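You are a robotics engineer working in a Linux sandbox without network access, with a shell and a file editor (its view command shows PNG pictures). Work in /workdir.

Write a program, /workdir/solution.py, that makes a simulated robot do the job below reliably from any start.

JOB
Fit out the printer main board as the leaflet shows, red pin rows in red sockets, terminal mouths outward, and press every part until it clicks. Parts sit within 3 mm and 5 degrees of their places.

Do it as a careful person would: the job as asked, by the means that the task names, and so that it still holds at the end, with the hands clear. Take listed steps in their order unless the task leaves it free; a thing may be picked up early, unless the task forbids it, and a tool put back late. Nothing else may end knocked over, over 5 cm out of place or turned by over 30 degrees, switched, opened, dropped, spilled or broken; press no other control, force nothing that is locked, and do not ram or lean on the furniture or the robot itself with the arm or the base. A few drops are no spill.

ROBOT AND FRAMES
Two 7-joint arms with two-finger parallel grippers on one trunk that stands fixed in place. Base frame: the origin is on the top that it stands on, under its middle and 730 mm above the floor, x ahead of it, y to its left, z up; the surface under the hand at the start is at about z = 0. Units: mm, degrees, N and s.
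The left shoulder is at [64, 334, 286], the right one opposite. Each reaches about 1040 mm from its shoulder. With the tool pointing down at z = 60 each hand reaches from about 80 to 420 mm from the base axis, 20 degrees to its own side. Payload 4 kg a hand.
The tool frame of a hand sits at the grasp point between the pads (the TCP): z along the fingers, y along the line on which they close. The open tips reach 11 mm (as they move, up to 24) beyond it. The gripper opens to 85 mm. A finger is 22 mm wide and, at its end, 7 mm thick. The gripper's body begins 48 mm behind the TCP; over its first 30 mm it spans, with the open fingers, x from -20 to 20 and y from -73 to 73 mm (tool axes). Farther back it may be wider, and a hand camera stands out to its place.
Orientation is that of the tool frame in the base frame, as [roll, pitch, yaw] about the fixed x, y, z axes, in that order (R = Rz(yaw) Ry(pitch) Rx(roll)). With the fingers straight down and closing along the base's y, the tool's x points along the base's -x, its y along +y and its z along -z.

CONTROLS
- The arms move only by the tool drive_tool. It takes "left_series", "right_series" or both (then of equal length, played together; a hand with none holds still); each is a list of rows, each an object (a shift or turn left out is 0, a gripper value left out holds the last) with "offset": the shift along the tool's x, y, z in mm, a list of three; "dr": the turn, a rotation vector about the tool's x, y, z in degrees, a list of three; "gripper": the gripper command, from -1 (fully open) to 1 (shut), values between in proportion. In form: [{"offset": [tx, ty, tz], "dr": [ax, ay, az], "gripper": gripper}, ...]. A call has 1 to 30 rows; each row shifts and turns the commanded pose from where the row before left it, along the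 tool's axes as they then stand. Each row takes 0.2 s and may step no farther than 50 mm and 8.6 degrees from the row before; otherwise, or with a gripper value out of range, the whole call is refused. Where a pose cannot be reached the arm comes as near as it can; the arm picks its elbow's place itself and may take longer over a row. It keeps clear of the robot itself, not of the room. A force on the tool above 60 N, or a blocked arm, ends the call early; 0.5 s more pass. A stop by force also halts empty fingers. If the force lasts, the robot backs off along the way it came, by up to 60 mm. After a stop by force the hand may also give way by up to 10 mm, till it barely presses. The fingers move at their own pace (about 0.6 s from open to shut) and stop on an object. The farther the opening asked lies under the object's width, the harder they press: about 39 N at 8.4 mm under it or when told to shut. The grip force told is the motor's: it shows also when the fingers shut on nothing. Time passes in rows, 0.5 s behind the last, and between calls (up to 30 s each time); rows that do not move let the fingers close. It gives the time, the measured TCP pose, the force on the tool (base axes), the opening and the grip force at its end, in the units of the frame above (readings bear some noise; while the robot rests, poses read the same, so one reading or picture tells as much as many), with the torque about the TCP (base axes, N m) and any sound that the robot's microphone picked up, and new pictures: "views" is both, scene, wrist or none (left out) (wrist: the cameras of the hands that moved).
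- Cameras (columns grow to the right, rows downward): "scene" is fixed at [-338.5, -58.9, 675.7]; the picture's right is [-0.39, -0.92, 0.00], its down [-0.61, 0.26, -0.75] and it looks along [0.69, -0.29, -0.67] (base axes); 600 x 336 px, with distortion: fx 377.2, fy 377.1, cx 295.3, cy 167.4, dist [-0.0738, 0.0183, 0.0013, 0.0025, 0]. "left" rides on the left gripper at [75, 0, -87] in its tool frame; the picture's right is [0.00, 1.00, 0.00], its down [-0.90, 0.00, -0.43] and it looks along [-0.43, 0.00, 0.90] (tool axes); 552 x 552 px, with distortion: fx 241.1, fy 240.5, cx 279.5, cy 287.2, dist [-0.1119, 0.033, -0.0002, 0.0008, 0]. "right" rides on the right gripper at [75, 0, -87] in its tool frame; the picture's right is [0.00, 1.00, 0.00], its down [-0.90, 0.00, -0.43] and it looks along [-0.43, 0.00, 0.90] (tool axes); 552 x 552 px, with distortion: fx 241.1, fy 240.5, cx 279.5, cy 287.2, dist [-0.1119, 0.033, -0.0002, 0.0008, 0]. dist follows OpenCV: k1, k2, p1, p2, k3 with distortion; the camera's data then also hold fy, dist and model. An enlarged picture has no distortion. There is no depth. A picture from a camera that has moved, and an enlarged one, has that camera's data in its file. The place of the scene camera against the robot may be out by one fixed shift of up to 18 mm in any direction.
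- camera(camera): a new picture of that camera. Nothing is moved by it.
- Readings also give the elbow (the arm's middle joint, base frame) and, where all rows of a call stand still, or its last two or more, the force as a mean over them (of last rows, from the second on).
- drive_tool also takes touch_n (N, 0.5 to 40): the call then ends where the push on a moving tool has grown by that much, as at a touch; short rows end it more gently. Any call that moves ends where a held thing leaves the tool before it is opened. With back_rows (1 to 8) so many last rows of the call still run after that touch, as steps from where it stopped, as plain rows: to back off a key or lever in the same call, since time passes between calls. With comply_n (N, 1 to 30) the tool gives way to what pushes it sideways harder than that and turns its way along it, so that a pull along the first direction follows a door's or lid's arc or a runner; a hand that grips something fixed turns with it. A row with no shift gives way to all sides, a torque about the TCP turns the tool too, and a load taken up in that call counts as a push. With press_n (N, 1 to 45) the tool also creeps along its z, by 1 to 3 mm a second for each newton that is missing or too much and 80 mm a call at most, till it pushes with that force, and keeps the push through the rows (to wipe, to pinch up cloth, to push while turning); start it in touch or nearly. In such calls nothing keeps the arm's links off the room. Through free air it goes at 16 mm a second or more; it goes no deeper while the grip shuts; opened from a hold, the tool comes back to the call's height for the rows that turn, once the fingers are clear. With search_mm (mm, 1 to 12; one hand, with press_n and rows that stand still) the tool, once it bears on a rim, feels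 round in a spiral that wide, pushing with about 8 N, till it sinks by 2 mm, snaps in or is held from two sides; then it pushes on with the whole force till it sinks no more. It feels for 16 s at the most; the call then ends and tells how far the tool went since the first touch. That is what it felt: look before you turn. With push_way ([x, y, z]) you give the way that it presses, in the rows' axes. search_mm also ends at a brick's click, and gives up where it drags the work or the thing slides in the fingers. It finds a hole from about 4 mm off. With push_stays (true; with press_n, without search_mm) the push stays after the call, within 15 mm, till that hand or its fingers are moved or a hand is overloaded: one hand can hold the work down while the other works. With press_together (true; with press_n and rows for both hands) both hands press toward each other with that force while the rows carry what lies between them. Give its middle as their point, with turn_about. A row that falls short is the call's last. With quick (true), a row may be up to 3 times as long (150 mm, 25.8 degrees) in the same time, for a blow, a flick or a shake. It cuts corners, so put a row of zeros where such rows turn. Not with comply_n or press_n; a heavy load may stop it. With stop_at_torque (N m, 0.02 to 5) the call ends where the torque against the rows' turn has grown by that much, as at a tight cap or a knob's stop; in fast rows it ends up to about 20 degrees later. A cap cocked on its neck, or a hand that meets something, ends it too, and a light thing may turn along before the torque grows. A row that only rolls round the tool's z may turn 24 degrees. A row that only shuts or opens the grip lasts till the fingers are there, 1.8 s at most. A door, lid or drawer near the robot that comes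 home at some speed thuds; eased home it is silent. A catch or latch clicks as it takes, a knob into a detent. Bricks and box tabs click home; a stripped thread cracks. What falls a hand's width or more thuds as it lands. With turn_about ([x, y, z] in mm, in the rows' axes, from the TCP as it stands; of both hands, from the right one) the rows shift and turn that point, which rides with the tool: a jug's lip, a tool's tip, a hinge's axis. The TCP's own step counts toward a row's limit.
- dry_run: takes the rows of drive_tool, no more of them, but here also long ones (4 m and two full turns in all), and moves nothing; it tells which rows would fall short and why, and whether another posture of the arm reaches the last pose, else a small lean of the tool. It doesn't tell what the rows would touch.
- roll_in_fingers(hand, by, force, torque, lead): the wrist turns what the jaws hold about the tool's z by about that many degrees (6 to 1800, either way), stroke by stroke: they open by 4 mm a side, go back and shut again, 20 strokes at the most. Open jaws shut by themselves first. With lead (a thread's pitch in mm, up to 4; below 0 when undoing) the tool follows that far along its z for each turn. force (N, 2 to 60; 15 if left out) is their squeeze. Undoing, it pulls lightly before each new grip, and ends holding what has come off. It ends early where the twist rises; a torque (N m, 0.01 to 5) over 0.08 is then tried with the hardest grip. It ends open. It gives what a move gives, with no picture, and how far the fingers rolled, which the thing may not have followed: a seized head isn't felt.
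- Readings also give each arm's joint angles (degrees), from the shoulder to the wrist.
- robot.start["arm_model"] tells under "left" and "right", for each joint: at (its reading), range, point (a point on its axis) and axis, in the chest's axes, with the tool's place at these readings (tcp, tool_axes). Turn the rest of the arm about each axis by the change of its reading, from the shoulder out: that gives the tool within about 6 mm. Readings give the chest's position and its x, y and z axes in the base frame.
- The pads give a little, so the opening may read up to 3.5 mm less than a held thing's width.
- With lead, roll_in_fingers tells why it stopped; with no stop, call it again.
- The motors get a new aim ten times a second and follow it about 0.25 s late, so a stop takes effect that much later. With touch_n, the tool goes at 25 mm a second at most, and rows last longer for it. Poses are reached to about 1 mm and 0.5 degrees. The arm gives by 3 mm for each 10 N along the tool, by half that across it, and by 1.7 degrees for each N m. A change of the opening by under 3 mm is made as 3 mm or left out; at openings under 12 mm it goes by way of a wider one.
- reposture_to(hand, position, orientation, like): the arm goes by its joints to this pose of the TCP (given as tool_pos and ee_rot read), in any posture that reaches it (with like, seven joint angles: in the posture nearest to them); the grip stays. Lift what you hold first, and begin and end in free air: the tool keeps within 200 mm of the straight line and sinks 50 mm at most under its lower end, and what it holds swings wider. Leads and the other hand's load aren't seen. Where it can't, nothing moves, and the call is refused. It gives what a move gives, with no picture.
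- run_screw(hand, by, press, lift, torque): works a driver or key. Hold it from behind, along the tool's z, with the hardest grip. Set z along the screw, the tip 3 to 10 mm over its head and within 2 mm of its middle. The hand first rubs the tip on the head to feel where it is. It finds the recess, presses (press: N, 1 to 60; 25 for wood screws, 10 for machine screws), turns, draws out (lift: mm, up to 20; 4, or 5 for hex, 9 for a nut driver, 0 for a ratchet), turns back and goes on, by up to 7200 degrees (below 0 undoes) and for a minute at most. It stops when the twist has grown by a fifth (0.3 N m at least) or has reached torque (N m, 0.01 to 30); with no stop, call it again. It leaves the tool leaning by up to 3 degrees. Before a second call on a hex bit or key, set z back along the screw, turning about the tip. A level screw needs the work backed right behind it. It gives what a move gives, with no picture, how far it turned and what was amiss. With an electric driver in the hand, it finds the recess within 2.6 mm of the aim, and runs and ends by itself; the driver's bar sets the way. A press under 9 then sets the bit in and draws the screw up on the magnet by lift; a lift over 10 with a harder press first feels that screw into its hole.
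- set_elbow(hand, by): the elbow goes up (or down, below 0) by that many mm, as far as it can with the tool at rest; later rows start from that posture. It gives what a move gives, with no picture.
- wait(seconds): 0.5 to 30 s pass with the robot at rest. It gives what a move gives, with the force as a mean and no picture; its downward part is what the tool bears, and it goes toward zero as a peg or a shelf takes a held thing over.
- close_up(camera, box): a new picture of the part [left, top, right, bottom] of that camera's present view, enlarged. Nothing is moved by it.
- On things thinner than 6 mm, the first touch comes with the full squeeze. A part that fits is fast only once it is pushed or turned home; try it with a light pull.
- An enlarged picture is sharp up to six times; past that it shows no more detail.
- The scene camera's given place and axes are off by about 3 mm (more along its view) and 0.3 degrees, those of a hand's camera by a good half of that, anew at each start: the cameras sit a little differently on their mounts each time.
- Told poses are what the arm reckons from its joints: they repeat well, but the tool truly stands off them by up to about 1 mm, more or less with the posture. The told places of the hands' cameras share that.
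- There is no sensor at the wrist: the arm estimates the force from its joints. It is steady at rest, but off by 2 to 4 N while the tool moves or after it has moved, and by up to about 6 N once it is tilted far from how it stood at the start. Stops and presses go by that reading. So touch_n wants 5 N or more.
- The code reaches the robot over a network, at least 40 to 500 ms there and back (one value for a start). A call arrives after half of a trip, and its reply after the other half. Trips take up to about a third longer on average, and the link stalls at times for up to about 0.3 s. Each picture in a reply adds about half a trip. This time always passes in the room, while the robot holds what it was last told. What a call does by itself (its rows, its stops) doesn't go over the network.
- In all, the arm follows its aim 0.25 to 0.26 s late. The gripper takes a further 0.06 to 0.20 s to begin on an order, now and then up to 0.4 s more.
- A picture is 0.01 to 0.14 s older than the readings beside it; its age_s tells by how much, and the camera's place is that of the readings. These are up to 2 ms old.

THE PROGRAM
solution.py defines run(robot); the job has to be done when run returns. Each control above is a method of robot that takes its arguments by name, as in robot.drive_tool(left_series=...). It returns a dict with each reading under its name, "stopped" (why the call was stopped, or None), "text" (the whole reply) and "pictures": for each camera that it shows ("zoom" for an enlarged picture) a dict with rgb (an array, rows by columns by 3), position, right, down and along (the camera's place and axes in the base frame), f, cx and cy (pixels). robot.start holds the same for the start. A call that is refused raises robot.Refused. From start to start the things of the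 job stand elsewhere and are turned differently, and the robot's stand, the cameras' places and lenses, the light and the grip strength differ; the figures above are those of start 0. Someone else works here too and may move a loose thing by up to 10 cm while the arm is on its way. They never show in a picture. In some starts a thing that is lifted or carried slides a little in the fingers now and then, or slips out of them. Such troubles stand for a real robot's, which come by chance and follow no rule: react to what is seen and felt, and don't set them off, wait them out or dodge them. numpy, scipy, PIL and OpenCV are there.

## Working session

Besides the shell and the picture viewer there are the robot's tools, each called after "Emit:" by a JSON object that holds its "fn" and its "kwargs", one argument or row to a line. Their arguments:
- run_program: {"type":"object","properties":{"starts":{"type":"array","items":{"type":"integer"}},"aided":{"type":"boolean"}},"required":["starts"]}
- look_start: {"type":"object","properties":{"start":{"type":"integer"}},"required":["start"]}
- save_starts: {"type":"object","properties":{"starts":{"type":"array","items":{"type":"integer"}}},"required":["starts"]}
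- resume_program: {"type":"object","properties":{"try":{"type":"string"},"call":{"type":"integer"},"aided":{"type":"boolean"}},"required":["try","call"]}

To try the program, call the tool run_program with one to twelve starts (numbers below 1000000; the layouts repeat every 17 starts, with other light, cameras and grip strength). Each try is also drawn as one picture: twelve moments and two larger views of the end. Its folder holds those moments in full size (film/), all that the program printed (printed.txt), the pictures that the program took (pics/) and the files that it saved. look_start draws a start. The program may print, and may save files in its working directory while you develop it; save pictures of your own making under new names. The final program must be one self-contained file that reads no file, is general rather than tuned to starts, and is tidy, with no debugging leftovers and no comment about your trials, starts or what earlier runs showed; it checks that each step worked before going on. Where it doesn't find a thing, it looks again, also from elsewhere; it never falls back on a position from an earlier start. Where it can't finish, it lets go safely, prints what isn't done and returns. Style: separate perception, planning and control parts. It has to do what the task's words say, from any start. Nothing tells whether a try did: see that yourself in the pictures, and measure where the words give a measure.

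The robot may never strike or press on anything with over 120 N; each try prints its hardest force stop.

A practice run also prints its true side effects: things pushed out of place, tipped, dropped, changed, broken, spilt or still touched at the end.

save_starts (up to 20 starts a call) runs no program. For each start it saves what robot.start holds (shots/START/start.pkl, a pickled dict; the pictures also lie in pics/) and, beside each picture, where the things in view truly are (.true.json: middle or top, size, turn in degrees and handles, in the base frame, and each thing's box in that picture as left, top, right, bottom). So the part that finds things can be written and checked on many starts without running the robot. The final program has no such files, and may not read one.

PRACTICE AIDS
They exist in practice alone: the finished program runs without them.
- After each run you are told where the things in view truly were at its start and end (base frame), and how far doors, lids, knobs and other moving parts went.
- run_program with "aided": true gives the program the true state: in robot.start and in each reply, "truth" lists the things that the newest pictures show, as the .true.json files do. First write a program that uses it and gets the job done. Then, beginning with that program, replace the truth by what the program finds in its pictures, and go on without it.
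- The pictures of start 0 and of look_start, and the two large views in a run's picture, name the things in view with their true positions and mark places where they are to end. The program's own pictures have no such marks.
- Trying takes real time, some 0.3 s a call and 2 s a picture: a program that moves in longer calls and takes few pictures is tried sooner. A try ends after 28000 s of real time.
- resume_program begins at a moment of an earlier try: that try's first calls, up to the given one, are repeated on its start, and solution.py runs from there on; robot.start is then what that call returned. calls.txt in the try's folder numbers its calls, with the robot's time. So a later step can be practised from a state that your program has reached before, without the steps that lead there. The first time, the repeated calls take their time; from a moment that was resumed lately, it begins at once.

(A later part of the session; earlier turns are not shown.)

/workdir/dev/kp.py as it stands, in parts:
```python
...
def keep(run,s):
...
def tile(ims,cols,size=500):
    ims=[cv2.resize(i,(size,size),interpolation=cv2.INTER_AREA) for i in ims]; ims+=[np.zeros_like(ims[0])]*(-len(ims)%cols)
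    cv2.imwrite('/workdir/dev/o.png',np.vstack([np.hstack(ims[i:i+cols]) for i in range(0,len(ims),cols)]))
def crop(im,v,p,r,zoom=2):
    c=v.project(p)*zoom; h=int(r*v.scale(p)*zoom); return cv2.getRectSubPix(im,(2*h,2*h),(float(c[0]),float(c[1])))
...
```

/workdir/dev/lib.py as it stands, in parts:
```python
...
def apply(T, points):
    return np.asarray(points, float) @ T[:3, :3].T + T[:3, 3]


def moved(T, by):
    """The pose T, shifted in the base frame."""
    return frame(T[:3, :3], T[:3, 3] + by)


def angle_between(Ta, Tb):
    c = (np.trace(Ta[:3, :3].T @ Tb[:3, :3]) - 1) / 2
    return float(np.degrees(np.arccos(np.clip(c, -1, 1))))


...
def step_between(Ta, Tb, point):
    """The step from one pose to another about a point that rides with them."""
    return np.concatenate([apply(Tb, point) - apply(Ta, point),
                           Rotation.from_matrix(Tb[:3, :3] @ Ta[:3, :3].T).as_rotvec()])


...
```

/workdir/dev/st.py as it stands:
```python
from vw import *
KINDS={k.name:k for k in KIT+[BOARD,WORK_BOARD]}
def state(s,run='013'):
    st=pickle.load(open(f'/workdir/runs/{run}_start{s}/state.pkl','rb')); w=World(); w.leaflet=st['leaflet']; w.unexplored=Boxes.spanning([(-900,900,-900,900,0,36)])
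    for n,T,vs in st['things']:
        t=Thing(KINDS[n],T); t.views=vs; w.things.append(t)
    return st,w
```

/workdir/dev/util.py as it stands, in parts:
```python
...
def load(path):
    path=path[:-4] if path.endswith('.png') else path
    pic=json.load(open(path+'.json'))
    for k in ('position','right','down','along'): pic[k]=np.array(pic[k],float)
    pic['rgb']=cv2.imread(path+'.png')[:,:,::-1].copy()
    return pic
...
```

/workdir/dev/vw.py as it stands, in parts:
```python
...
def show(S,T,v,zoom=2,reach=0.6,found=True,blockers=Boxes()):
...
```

```bash
cd /workdir/dev && grep -h "SETBACK" ../runs/02[345]_start*/trace.txt | sed 's/(left hand)//;s/(right hand)//' | sort | uniq -c | sort -rn; grep -n "track.*FAIL" ../runs/02[45]_start*/trace.txt | cut -c9-210; cat ../src/60_arm.py
```

```text
     40   # SETBACK a move of the left arm ended early: stopped : the held thing left the tool
     23   # SETBACK a move of the right arm ended early: stopped : the held thing left the tool
     16   # SETBACK the main board is not where it was
     15   # SETBACK there is no way to take the red fuse
     14   # SETBACK the red fuse is not where it was
     12   # SETBACK the fan bridge has slid in the fingers
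     10   # SETBACK there is no room to put the orange terminal as it is held
     10   # SETBACK the main board does not show
     10   # SETBACK something is in the way to the yellow fuse
      8   # SETBACK no stepper driver shows
      6   # SETBACK there is no room to press the orange terminal
      6   # SETBACK the yellow fuse is not in the fingers as it should be
      6   # SETBACK the yellow fuse did not come along with the finger tips
      6   # SETBACK the stepper driver is not where it was
      6   # SETBACK the red fuse is not in the fingers as it should be
      5   # SETBACK the yellow fuse is not where it was
      5   # SETBACK no free way for the right arm
      4   # SETBACK the stepper driver did not come up with the fingers
      4   # SETBACK the fingers did not close on the yellow fuse
      3   # SETBACK no free way for the left arm
      2   # SETBACK there is no room to put the stepper driver as it is held
      2   # SETBACK there is no room to put the orange terminal in as it is held
      2   # SETBACK there is no room to put the green terminal as it is held
      2   # SETBACK the stepper driver is not in the fingers as it should be
      2   # SETBACK the stepper driver has slid in the fingers
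      2   # SETBACK the red fuse did not stay in its seat
      2   # SETBACK the red fuse did not come along with the finger tips
      2   # SETBACK the radio module is not home in its seat
      2   # SETBACK the fan has slid in the fingers
      2   # SETBACK the fan bridge is not home in its seat
      1   # SETBACK there is no way to take the stepper driver
      1   # SETBACK the main board is not where it seemed to be
024_start1/trace.txt:45:  # track main board m 0.32 s 0.01 FAIL step [1.92, 0.38, 0.11] [0.1, -0.1, -0.8] err [-58.6   69.97  -0.39] tilt 0/0 pre [-60.33  70.75  -0.5 ] tilt 0/0
024_start26/trace.txt:460:  # track main board m 0.41 s 0.04 FAIL step [0.59, -0.99, -0.12] [0.1, -0.5, -0.1] err [-15.59 -14.82  -0.89] tilt 1/0 pre [-15.11 -13.82  -0.76] tilt 0/0
024_start47/trace.txt:353:  # track stepper driver m 0.24 s 0.05 FAIL step [0.27, -2.69, 0.89] [-3.3, -0.1, 1.5] err [ -7.48 -10.43   8.16] tilt 104/179 pre [ -6.03 -12.15   8.14] tilt 104/179
024_start47/trace.txt:989:  # track main board m 0.66 s 0.13 FAIL step [0.35, -0.21, -1.63] [-0.0, 1.6, -0.9] err [0.92 0.78 5.11] tilt 7/0 pre [0.09 1.51 6.75] tilt 7/0
024_start47/trace.txt:1257:  # track main board m 0.30 s 0.03 FAIL step [-0.05, -0.96, 0.74] [-0.7, 0.1, -0.3] err [ 43.68  72.04 -28.88] tilt 6/7 pre [ 44.16  72.56 -29.54] tilt 6/7
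025_start54/trace.txt:1129:  # track yellow fuse m 0.57 s 0.03 FAIL step [-1.69, -0.39, 1.81] [1.2, 5.9, 0.1] err [ -1.57 -10.1   -8.32] tilt 88/180 pre [ -0.71 -11.84  -7.83] tilt 87/180
025_start54/trace.txt:1185:  # track yellow fuse m 0.77 s 0.05 FAIL step [-0.84, 0.59, -1.52] [-0.4, 0.9, 0.4] err [-0.4   0.85 -6.15] tilt 80/174 pre [-0.3  -0.89 -6.55] tilt 81/174
025_start54/trace.txt:1260:  # track yellow fuse m 0.40 s 0.22 FAIL step [-0.34, -0.46, -0.6] [0.2, 0.3, -0.3] err [ 0.72 -0.31 -7.38] tilt 86/180 pre [ 0.04 -0.38 -7.83] tilt 87/180
025_start55/trace.txt:879:  # track red fuse m 0.14 s 0.05 FAIL step [-1.23, 0.11, 2.18] [0.0, 0.5, -0.2] err [-14.74  -2.82  -7.6 ] tilt 87/180 pre [-12.29  -2.84  -7.83] tilt 87/180
025_start55/trace.txt:945:  # track red fuse m 0.52 s 0.13 FAIL step [1.54, -1.56, -0.87] [0.5, -2.4, 0.2] err [-4.86 -3.05  0.19] tilt 2/93 pre [-5.23 -5.01  1.07] tilt 0/93
025_start58/trace.txt:487:  # track stepper driver m 0.17 s 0.34 FAIL step [-0.03, 0.36, -0.34] [0.1, 0.6, 0.0] err [-0.22  1.39 -1.32] tilt 113/114 pre [ 0.14  1.1  -1.15] tilt 113/114
025_start58/trace.txt:869:  # track yellow fuse m 0.22 s 0.37 FAIL step [1.02, -1.82, 0.17] [3.3, -1.1, 0.1] err [0.24 2.47 2.64] tilt 4/3 pre [-0.84  0.22  2.5 ] tilt 0/3
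025_start58/trace.txt:1028:  # track yellow fuse m 0.05 s 0.10 FAIL step [0.48, 0.26, 0.0] [0.4, 1.0, -4.4] err [-9.84 14.91  0.36] tilt 87/87 pre [-9.49 14.36  0.17] tilt 87/87
025_start58/trace.txt:1125:  # track main board m 0.25 s 0.05 FAIL step [-0.43, 1.69, 1.12] [-0.2, 2.1, -0.4] err [-26.67  61.68   3.23] tilt 2/0 pre [-28.31  60.84   2.12] tilt 0/0
025_start60/trace.txt:806:  # track yellow fuse m 0.25 s 0.30 FAIL step [-1.9, -0.32, 0.39] [-0.7, -0.0, 0.4] err [ 1.45 -1.16 -0.28] tilt 0/1 pre [-0.03  0.05 -0.67] tilt 0/1
025_start60/trace.txt:862:  # track main board m 0.34 s 0.07 FAIL step [-1.17, -0.38, 0.22] [-1.5, -0.9, -0.3] err [-5.58 14.33 -0.31] tilt 2/0 pre [-4.68 12.98 -0.52] tilt 0/0
025_start64/trace.txt:355:  # track stepper driver m 0.23 s 0.06 FAIL step [0.29, -2.6, 0.4] [-3.8, -0.0, 1.6] err [ -7.57 -10.72   8.31] tilt 104/179 pre [ -6.07 -11.93   8.14] tilt 104/179
025_start64/trace.txt:429:  # track stepper driver m 0.13 s 0.06 FAIL step [1.64, 0.07, -1.71] [0.2, 0.6, -0.2] err [-3.17 21.87  2.29] tilt 0/104 pre [-2.83 20.16  4.  ] tilt 0/104
025_start66/trace.txt:956:  # track red fuse m 0.25 s 0.32 FAIL step [-0.39, 1.05, -0.06] [1.9, -0.1, -0.2] err [-0.81  2.07 -1.2 ] tilt 1/1 pre [-1.04  1.26 -1.12] tilt 1/1
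025_start66/trace.txt:1040:  # track main board m 0.00 s 0.00 FAIL step [-0.42, -1.9, 0.22] [-0.5, 0.1, -1.6] err [ 137.01 -100.15  -12.33] tilt 1/13 pre [138.41 -99.22 -12.55] tilt 0/13
# ======================================================================
# Control: one arm
# ======================================================================

GUARD = 9.0             # newtons that end a move which should touch nothing
TOUCH = 6.0             # newtons that tell a touch


class Setback(Exception):
    """A step did not go as planned; some things may have gone astray in it."""

    def __init__(self, message, *astray):
        super().__init__(message)
        self.astray = astray


class Arm:
    """Moves one hand and keeps track of what it was told."""

    def __init__(self, link, name):
        self.link, self.name = link, name
        start = link.robot.start
        self.reach = Reach(Kinematics(start["arm_model"][name], np.array(start["chest position"])))
        self.lens = start["pictures"][name]
        self.mount_error = np.eye(4)
        self.offsets = [np.zeros(3)]            # of the tool as its pictures tell it, from the tool as it reads
        self.aim = self.pose
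        self.stop = None                        # the stop at which the hand is down among things
        self.held = None                        # the part in the fingers
        self.grasp = self.hold = None           # its pose in the tool frame: as it was taken, and as it was last seen

    def body(self):
        """The hand with what it holds, in the tool frame."""
        boxes = hand_boxes(self.opening)
        return boxes + self.held.kind.solid.at(self.hold) if self.held else boxes

    def read(self, key):
        return self.link.readings[f"{self.name}_{key}"]

    @property
    def pose(self):
        R = Rotation.from_euler("xyz", self.read("ee_rot"), degrees=True).as_matrix()
        return frame(R, self.read("tool_pos") + self.offset)

    @property
    def offset(self):
        return np.mean(self.offsets[-8:], axis=0)

    @property
    def posture(self):
        return np.radians(self.read("joint angles"))

    @property
    def opening(self):
        return float(self.read("finger_gap"))

    @property
    def has_hold(self):
        """Whether something keeps the fingers apart, once they have been shut."""
        return self.opening > 1.5

    @property
    def force(self):
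        return np.array(self.read("contact_force"), float)

    def drive(self, rows, **options):
        return self.link.call("drive_tool", **{f"{self.name}_series": rows}, **options)["stopped"]

    def slide(self, T, step=20.0, **options):
        """Take the tool straight to a pose; gives the reason if it was stopped on the way."""
        count = int(np.ceil(max(distance_between(self.aim, T) / step, angle_between(self.aim, T) / 6, 1)))
        poses = [blend(self.aim, T, i / count) for i in range(count + 1)]
        changes = [inverse(a) @ b for a, b in zip(poses, poses[1:])]
        rows = [{"offset": D[:3, 3].tolist(), "dr": Rotation.from_matrix(D[:3, :3]).as_rotvec(degrees=True).tolist()}
                for D in changes]
        for first in range(0, count, 30):
            stopped = self.drive(rows[first:first + 30], **options)
            if stopped:
                line = (T - self.aim)[:3, 3]
                on_line = blend(self.aim, T, np.clip((self.pose - self.aim)[:3, 3] @ line / max(line @ line, 1), 0, 1))
                self.aim = on_line if "touch_n" in options and distance_between(on_line, self.pose) < 3 else self.pose
                return stopped
        self.aim = T
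        return None

    def approach(self, stop, tool, short=0.0):
        """From a stop's posture, go down to a tool pose near the stop's own, or short of it; tells whether all was free."""
        self.stop = stop
        heights = (stop.height, short) if short < stop.height else (short,)
        return not any(self.slide(moved(tool, height * stop.way), 4, touch_n=GUARD) for height in heights)

    def withdraw(self):
        """If the hand is down at a stop, take it straight back up; tells whether it got there in one go."""
        stop, self.stop = self.stop, None
        if stop is None:
            return True
        above = moved(self.aim, max(stop.height + (stop.tool - self.aim)[:3, 3] @ stop.way, 0) * stop.way)
        if self.slide(above, 8):
            self.slide(above, 8)
            return False
        return True

    def push(self, way, limit, room):
        """Push along a way until something snaps in or slips, the force reaches a limit or the room is used up.

        The arm bends aside under load, which the aim makes up for. It eases off in the end.
        """
        start, calm, snaps, opening = self.pose, self.force, self.link.snaps, self.opening
        across = np.eye(3) - np.outer(way, way)
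        for _ in range(20):
            force, gone = -self.force @ way, (self.pose - start)[:3, 3]
            slipped = np.linalg.norm(across @ gone) > 3 or abs(self.opening - opening) > 1.5
            if self.link.snaps > snaps or slipped or force > limit or gone @ way > room:
                break
            if self.slide(moved(self.aim, np.clip((limit + 3 - force) / 3, 1.5, 5) * way + 0.25 * across @ (self.force - calm)), 2):
                break
        self.slide(frame(self.aim[:3, :3], self.pose[:3, 3]), 3)

    def swing(self, q, halvings=3):
        """Go to a posture by the joints; where the robot refuses that in one go, by halves."""
        T = self.reach.kin.forward(q)[2][0]
        orientation = Rotation.from_matrix(T[:3, :3]).as_euler("xyz", degrees=True)
        try:
            reply = self.link.call("reposture_to", hand=self.name, position=(T[:3, 3] - self.offset).tolist(),
                                   orientation=orientation.tolist(), like=np.degrees(q).tolist())
        except self.link.robot.Refused:
            reply = None
        if reply is None and halvings:
            for goal in ((self.posture + q) / 2, q):
                self.swing(goal, halvings - 1)
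            return
        stopped = reply["stopped"] if reply else self.slide(T)
        self.aim = T
        if stopped or distance_between(self.pose, T) > 5:
            self.aim = self.pose
            raise Setback(f"a move of the {self.name} arm ended early: {(stopped or 'it fell short').split(';')[0]}")

    def set_opening(self, opening):
        self.drive([{"gripper": float(np.clip(1 - 2 * opening / FULL_OPENING, -1, 1))}])

    def look(self, point, radius):
        """An enlarged picture of what lies within a radius of a point."""
        lens = self.lens
        p = apply(inverse(self.pose @ CAMERA_MOUNT @ self.mount_error), point)
        if p[2] < 20:
            raise Setback("the place is behind the camera")
        span = p[:2] / p[2] + np.array([[-1, -1], [1, 1], [-1, 1], [1, -1]]) * radius / p[2]
        r2 = np.minimum(np.sum(span ** 2, axis=1, keepdims=True), 2.5)
        pixels = span * (1 + lens["dist"][0] * r2 + lens["dist"][1] * r2 ** 2) * lens["f"] + (lens["cx"], lens["cy"])
        size = lens["rgb"].shape[0]
        half = np.clip(np.ptp(pixels, axis=0).max() / 2, size / 12, size / 2)
        middle = np.clip((pixels.min(axis=0) + pixels.max(axis=0)) / 2, half, size - half)
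        box = np.round(np.concatenate([middle - half, middle + half])).astype(int).tolist()
        picture = self.link.call("close_up", camera=self.name, box=box)["pictures"]["zoom"]
        view = HandView(picture, self.mount_error, self.opening, self.name)
        before = self.offset
        self.offsets.append(view.tool[:3, 3] - self.read("tool_pos"))
        self.aim = moved(self.aim, self.offset - before)
        return view


class Link:
    """The connection to the robot, with its newest readings and a count of the snaps that it has heard."""

    def __init__(self, robot):
        self.robot = robot
        self.readings = dict(robot.start)
        self.snaps = 0

    def call(self, control, **arguments):
        reply = getattr(self.robot, control)(**arguments)
        self.readings.update(reply)
        heard = " ".join(line for line in reply["text"].splitlines() if line.startswith("heard"))
        self.snaps += heard.count("snap") + heard.count("click")
        return reply
```

```bash
cd /workdir/dev && export OMP_NUM_THREADS=1 && sed -n 855,884p ../runs/025_start58/trace.txt | grep -v "^    {" | cut -c1-200; echo; sed -n 790,822p ../runs/025_start60/trace.txt | grep -v "^    {" | cut -c1-200; sed -n 484,487p ../runs/025_start58/trace.txt | cut -c1-150
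```

```text
519 t1178.3 r4494 close_up r  {'box': [192, 206, 365, 379]} -> p[ 291.3 -250.3   84. ] F[ 1.7  0.4 -2.1] gap 19.2 
  # track main board m 0.64 s 0.53  step [-0.11, -0.26, 0.62] [-0.0, 0.0, -0.1] err [-0.16  0.77  2.  ] tilt 0/0 pre [0.09 0.87 1.39] tilt 0/0
  # track yellow fuse m 0.82 s 0.77  step [-0.05, -0.44, -0.34] [-0.6, -0.3, -0.1] err [-1.29  0.18  2.47] tilt 1/2 pre [-1.6   0.02  2.8 ] tilt 0/2
520 t1179.8 r4500 drive_too r 1 rows [-1.09 -0.36 -0.13] g[] {'touch_n': 9.0} -> p[ 290.6 -250.7   84. ] F[ 1.3  0.6 -3.4] gap 19.2 
521 t1181.0 r4505 drive_too r 3 rows [ 7.05 -0.06  8.96] g[] {'touch_n': 9.0} -> p[ 290.8 -250.5   72.9] F[ 0.7  0.  -1.9] gap 19.2 
522 t1184.8 r4519 drive_too r 26 rows [15.82 -0.14 20.12] g[] {'touch_n': 6.0} -> p[ 290.3 -250.9   60.3] F[ 0.6  0.8 -0.5] gap 19.2 stopped in row 16 (right hand): the force on the tool changed by as
523 t1186.0 r4524 drive_too r 3 rows [ 3.09 -0.03  3.93] g[]  -> p[ 290.5 -250.8   59.2] F[0.6 0.9 9.1] gap 19.2 
524 t1187.2 r4530 drive_too r 3 rows [ 3.11 -0.04  3.92] g[]  -> p[ 290.7 -250.6   57. ] F[-0.1  0.3 17.2] gap 19.2 
525 t1188.4 r4537 drive_too r 3 rows [-4.08  0.28 -5.31] g[]  -> p[ 290.4 -250.9   57.4] F[-0.2 -0.3 -1.1] gap 19.2 
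526 t1188.4 r4539 close_up r  {'box': [188, 220, 369, 401]} -> p[ 290.4 -250.9   57.4] F[-0.2 -0.3 -1.1] gap 19.2 
  # track main board m 0.65 s 0.38  step [-0.15, -0.14, 0.12] [-0.2, -0.0, -0.0] err [0.69 0.84 2.12] tilt 0/0 pre [0.84 0.77 2.  ] tilt 0/0
  # track yellow fuse m 0.22 s 0.37 FAIL step [1.02, -1.82, 0.17] [3.3, -1.1, 0.1] err [0.24 2.47 2.64] tilt 4/3 pre [-0.84  0.22  2.5 ] tilt 0/3
  # SETBACK the yellow fuse is not in the fingers as it should be
527 t1190.5 r4549 drive_too r 4 rows [-16.5    0.14 -20.98] g[]  -> p[ 290.  -251.4   83.6] F[-0.2  0.6 -6.4] gap 19.2 
528 t1191.3 r4553 drive_too r 1 rows [0 0 0] g[1.0]  -> p[ 289.9 -251.4   83.9] F[ 0.1  1.2 -6.5] gap 19.2 
529 t1194.0 r4564 reposture r   -> p[ 316.1 -272.4  119.9] F[ 0.1  0.  -2.6] gap 19.2 
530 t1200.9 r4598 reposture r   -> p[ 389.1 -339.8   77.4] F[-1.1  0.6 -3.3] gap 19.2 
531 t1201.7 r4601 drive_too r 1 rows [0. 0. 0.] g[] {'touch_n': 9.0} -> p[ 389.  -339.7   77.4] F[-1.1  0.6 -3.3] gap 19.2 
532 t1204.1 r4613 drive_too r 9 rows [-25.7    0.    22.26] g[] {'touch_n': 9.0} -> p[ 389.4 -338.9   44.2] F[-1.4  0.1  2.8] gap 19.2 
533 t1205.4 r4624 drive_too r 14 rows [-10.58  -0.     9.17] g[] {'touch_n': 6.0} -> p[ 389.5 -338.8   44.1] F[-1.4  0.4 -1.8] gap 19.2 stopped in row 4 (right hand): the force on the tool changed by 
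534 t1206.4 r4630 drive_too r 1 rows [0 0 0] g[0.38]  -> p[ 389.5 -338.8   44. ] F[-1.2  1.  -1.7] gap 25.9 
535 t1208.0 r4634 drive_too r 5 rows [ 25.7   -0.   -22.26] g[]  -> p[ 389.2 -338.9   78.5] F[ 1.   1.  -3.3] gap 25.9 
  # SETBACK the yellow fuse is not in the fingers as it should be
536 t1208.0 r4636 camera l   -> p[250.6 149.  349.8] F[ 0.4 -0.9  0. ] gap 25.9 
  # leaflet 0.68 ref 0.99

479 t1069.6 r4172 reposture r   -> p[ 290.1 -318.3  119.7] F[ 1.8 -0.6 -0.4] gap 19.2 
480 t1071.9 r4185 reposture r   -> p[ 278.  -267.4   85.1] F[ 1.1 -0.3  0.9] gap 19.2 
481 t1071.9 r4188 close_up r  {'box': [194, 219, 363, 388]} -> p[ 278.  -267.4   85.1] F[ 1.1 -0.3  0.9] gap 19.2 
  # track main board m 0.77 s 0.52  step [0.03, 0.26, 0.2] [-0.0, -0.1, 0.0] err [-0.84 -0.05 -0.51] tilt 0/0 pre [-1.02 -0.25 -0.71] tilt 0/0
  # track yellow fuse m 0.60 s 0.65  step [0.13, 0.56, 0.19] [-0.2, -0.3, 0.2] err [-0.48 -0.18 -0.61] tilt 1/1 pre [ 0.01  0.18 -0.8 ] tilt 0/1
482 t1073.8 r4198 drive_too r 1 rows [ 0.89  0.02 -0.27] g[] {'touch_n': 9.0} -> p[ 278.9 -267.    85.2] F[-0.3 -1.1  0.6] gap 19.2 
483 t1075.2 r4207 drive_too r 3 rows [ 4.42 -0.08 10.51] g[] {'touch_n': 9.0} -> p[ 278.5 -266.9   73.8] F[ 0.9 -0.3  2.2] gap 19.2 
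484 t1079.1 r4233 drive_too r 26 rows [ 9.92 -0.18 23.6 ] g[] {'touch_n': 6.0} -> p[ 278.7 -267.    61.2] F[1.9 0.5 3.9] gap 19.2 stopped in row 16 (right hand): the force on the tool changed by as mu
485 t1080.4 r4240 drive_too r 3 rows [ 1.94 -0.04  4.61] g[]  -> p[ 278.9 -266.9   60.2] F[ 1.7 -0.1 13.3] gap 19.2 
486 t1081.8 r4247 drive_too r 3 rows [1.81 0.03 4.66] g[]  -> p[ 279.1 -267.    58.1] F[ 1.1  0.  22. ] gap 19.2 
487 t1083.1 r4254 drive_too r 3 rows [-2.25  0.45 -6.54] g[]  -> p[ 278.8 -267.2   58.3] F[ 1.  -0.4  4.7] gap 19.2 
488 t1083.1 r4257 close_up r  {'box': [188, 230, 368, 410]} -> p[ 278.8 -267.2   58.3] F[ 1.  -0.4  4.7] gap 19.2 
  # track main board m 0.66 s 0.48  step [0.09, 0.14, -0.01] [-0.0, 0.0, 0.0] err [-0.68 -0.02 -0.52] tilt 0/0 pre [-0.84 -0.05 -0.51] tilt 0/0
  # track yellow fuse m 0.25 s 0.30 FAIL step [-1.9, -0.32, 0.39] [-0.7, -0.0, 0.4] err [ 1.45 -1.16 -0.28] tilt 0/1 pre [-0.03  0.05 -0.67] tilt 0/1
  # SETBACK the yellow fuse is not in the fingers as it should be
489 t1085.5 r4272 drive_too r 4 rows [-10.61   0.19 -25.25] g[]  -> p[ 278.7 -266.9   86.3] F[ 1.1 -1.6 -3.1] gap 19.2 
490 t1086.4 r4279 drive_too r 1 rows [0 0 0] g[1.0]  -> p[ 278.7 -267.1   86.1] F[ 1.3 -1.8 -3. ] gap 19.2 
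491 t1088.7 r4295 reposture r   -> p[ 290.  -317.9  119.5] F[ 1.3  1.1 -0.2] gap 19.2 
  # REFUSED reposture_to right [-63.  36. -10. 133. 121. -41. -23.] it found no way there; nothing moved
492 t1093.2 r4317 reposture r   -> p[ 438.2 -470.9   94. ] F[ 3.7  0.  -1.6] gap 19.2 
  # REFUSED reposture_to right [-63.  36. -10. 133. 121. -41. -23.] it found no way there; nothing moved
493 t1095.8 r4330 reposture r   -> p[ 436.8 -468.    85.7] F[ 4.2  1.  -2.2] gap 19.2 
494 t1098.3 r4342 reposture r   -> p[ 362.6 -421.9   90.8] F[ 5.7  0.2 -0.7] gap 19.2 
495 t1100.5 r4353 reposture r   -> p[ 326.1 -469.4   72.9] F[ 6.7  2.2 -2.3] gap 19.2 
496 t1101.5 r4357 drive_too r 1 rows [ 0.   -0.    0.01] g[] {'touch_n': 9.0} -> p[ 326.4 -469.3   73.1] F[ 6.8  2.2 -2.2] gap 19.2 
497 t1104.0 r4367 drive_too r 9 rows [-30.59  -0.    14.85] g[] {'touch_n': 9.0} -> p[ 326.7 -469.4   38.4] F[ 4.8  1.1 -1. ] gap 19.2 
498 t1106.6 r4379 drive_too r 14 rows [-12.59  -0.     6.12] g[] {'touch_n': 6.0} -> p[ 326.7 -469.5   33.7] F[ 5.   1.2 -0.3] gap 19.2 stopped in row 9 (right hand): the force on the tool changed by 
499 t1108.2 r4384 drive_too r 1 rows [0 0 0] g[0.38]  -> p[ 326.7 -469.5   33.6] F[ 5.   1.5 -1.1] gap 26.0 
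500 t1110.1 r4388 drive_too r 5 rows [ 35.54   0.   -17.26] g[]  -> p[ 326.1 -469.7   73. ] F[ 6.2  1.  -4.1] gap 26.0 
289 t711.5 r2508 reposture l   -> p[ 364.6 -419.9   76.5] F[-2.1 -0.3  0.4] gap 15.2 
290 t711.5 r2511 close_up l  {'box': [228, 270, 326, 369]} -> p[ 364.6 -419.9   76.5] F[-2.1 -0.3  0.4] gap 15.2 
    {'5.47 times; it has an f, cx and cy of its own': ''}
  # track stepper driver m 0.17 s 0.34 FAIL step [-0.03, 0.36, -0.34] [0.1, 0.6, 0.0] err [-0.22  1.39 -1.32] tilt 113/114 pre [ 0.14  1.1  -1.15] til
```

```bash
cd /workdir/dev && export OMP_NUM_THREADS=1 && cat > t70.py <<'EOF'
from kp import *
ims=[]
for run,s,n,k in (('025',58,526,'yel'),('025',60,488,'yel'),('025',58,290,'step')):
    for x in keep(run,s):
        if x[0]==n and x[1]=='track' and x[2].startswith(k):
            kind=KINDS[x[2]]; v=x[4]
            for pose in (x[3],moved(x[3],9999*Z)):
                im=show(kind.shape,pose,v,3); im=crop(im,v,apply(x[3],kind.shape.middle),min(kind.shape.radius*1.2+8,60),3); ims.append(im)
tile(ims[::2]+ims[1::2],3,450)
EOF
python3 t70.py
```

```text
(no output)
```

View /workdir/dev/o.png

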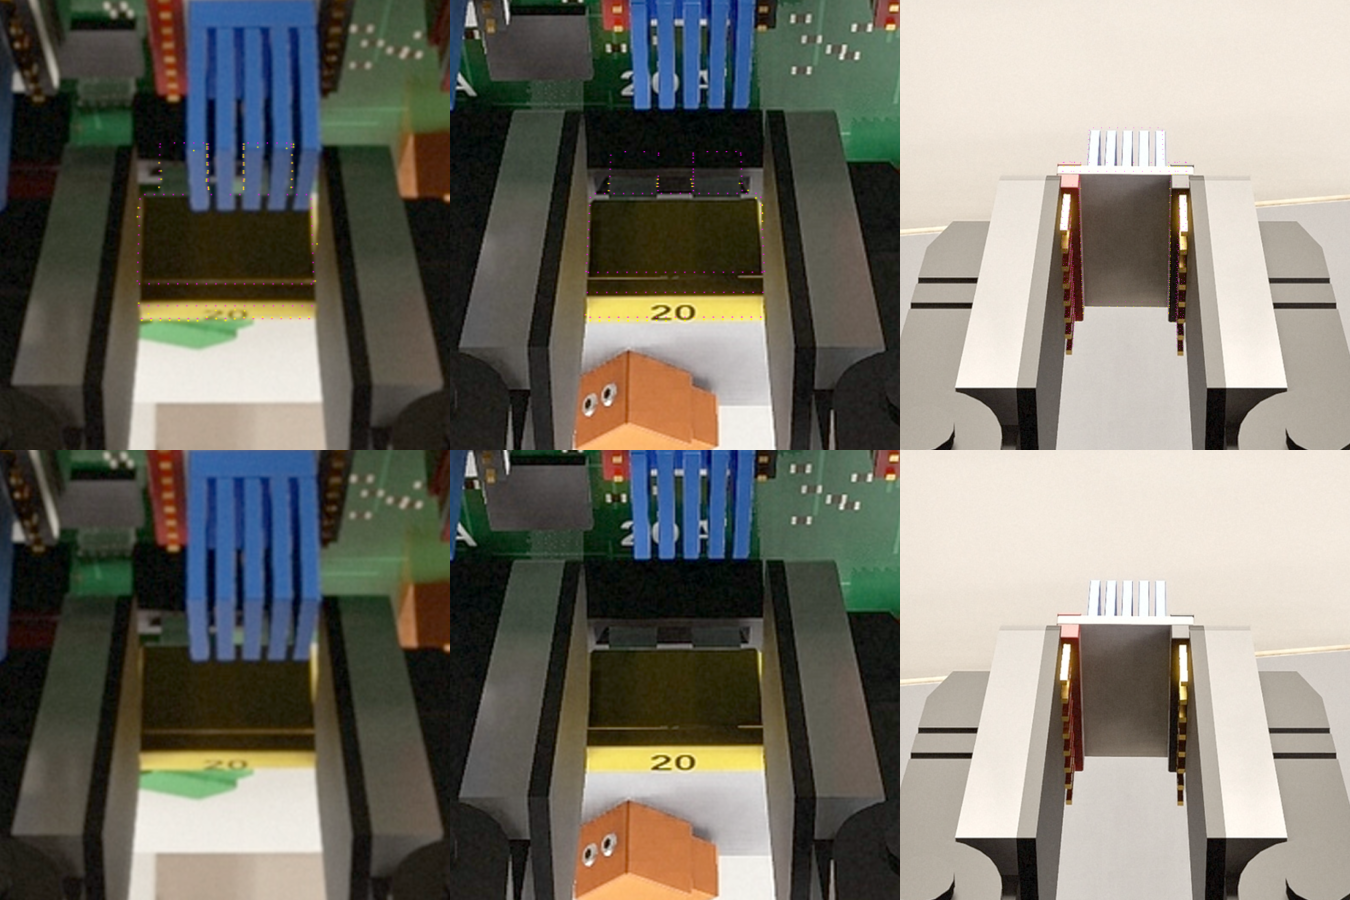

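```bash
cd /workdir/dev && export OMP_NUM_THREADS=1 && cat > t71.py <<'EOF'
from st import *
import re
rows=[]
for d in sorted(glob.glob('/workdir/runs/02[345]_start*')):
    f=open(d+'/keep.pkl','rb')
    while True:
        try: x=pickle.load(f)
        except (EOFError,pickle.UnpicklingError): break
        if x[1]=='track' and tuple(x[6])==lib.PUSHED_IN_FINGERS:
            k=KINDS[x[2]]; st=step_between(x[3],x[8],k.shape.middle); ax=x[5]
            print(d[-11:],x[0],x[2][:8],'m %.2f s %.2f'%(x[9],x[10]),np.round(st[:3]@ax,1),'ang %.1f'%angle_between(x[3],x[8]))
EOF
python3 t71.py | awk '{print}' | sort -k3,3 -k5,5 | head -120
```

```text
025_start58 931 fan m 0.74 s 0.72 [-0.6  0.  -0. ] ang 0.0
025_start58 925 fan m 0.75 s 0.70 [-4.4 -0.6  0.1] ang 1.1
024_start50 761 fan m 0.93 s 0.71 [-0.2  0.2  0.4] ang 1.5
024_start26 649 fan brid m 0.91 s 0.82 [-0.  -0.2  0.3] ang 0.1
024_start27 653 fan brid m 0.91 s 0.76 [-0.8 -0.2  0.3] ang 0.2
025_start52 614 fan brid m 0.89 s 0.76 [-0.1 -0.1  0.2] ang 0.0
025_start54 905 green te m 0.93 s 0.62 [-0.5  0.   0. ] ang 1.0
024_start50 652 orange t m 0.84 s 0.23 [-2.5  0.6 -0.3] ang 5.4
024_start50 662 orange t m 0.84 s 0.23 [-1.3  0.1  0.3] ang 1.6
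024_start23 353 radio mo m 0.71 s 0.56 [-0.  -0.1  0.1] ang 1.1
024_start27 420 radio mo m 0.72 s 0.48 [-0.7  0.6  0.1] ang 2.2
025_start52 416 radio mo m 0.78 s 0.58 [-0.4  0.2  0.3] ang 0.9
025_start58 454 radio mo m 0.69 s 0.71 [-2.1  0.5  0. ] ang 0.5
025_start67 418 radio mo m 0.76 s 0.72 [-0.4  0.1 -0.1] ang 0.7
024_start28 576 red fuse m 0.35 s 0.49 [-0.6  0.2  0.3] ang 2.0
025_start66 579 red fuse m 0.25 s 0.32 [-0.3  0.7 -0.4] ang 1.8
025_start66 369 stepper  m 0.82 s 0.54 [ 1.  -0.2  0.2] ang 2.7
025_start53 173 stepper  m 0.89 s 0.79 [-0.7  0.1  0.1] ang 0.0
025_start58 526 yellow f m 0.22 s 0.37 [-1.6  1.8 -0.8] ang 3.4
025_start60 488 yellow f m 0.25 s 0.30 [-0.4  0.   1.9] ang 0.6
```

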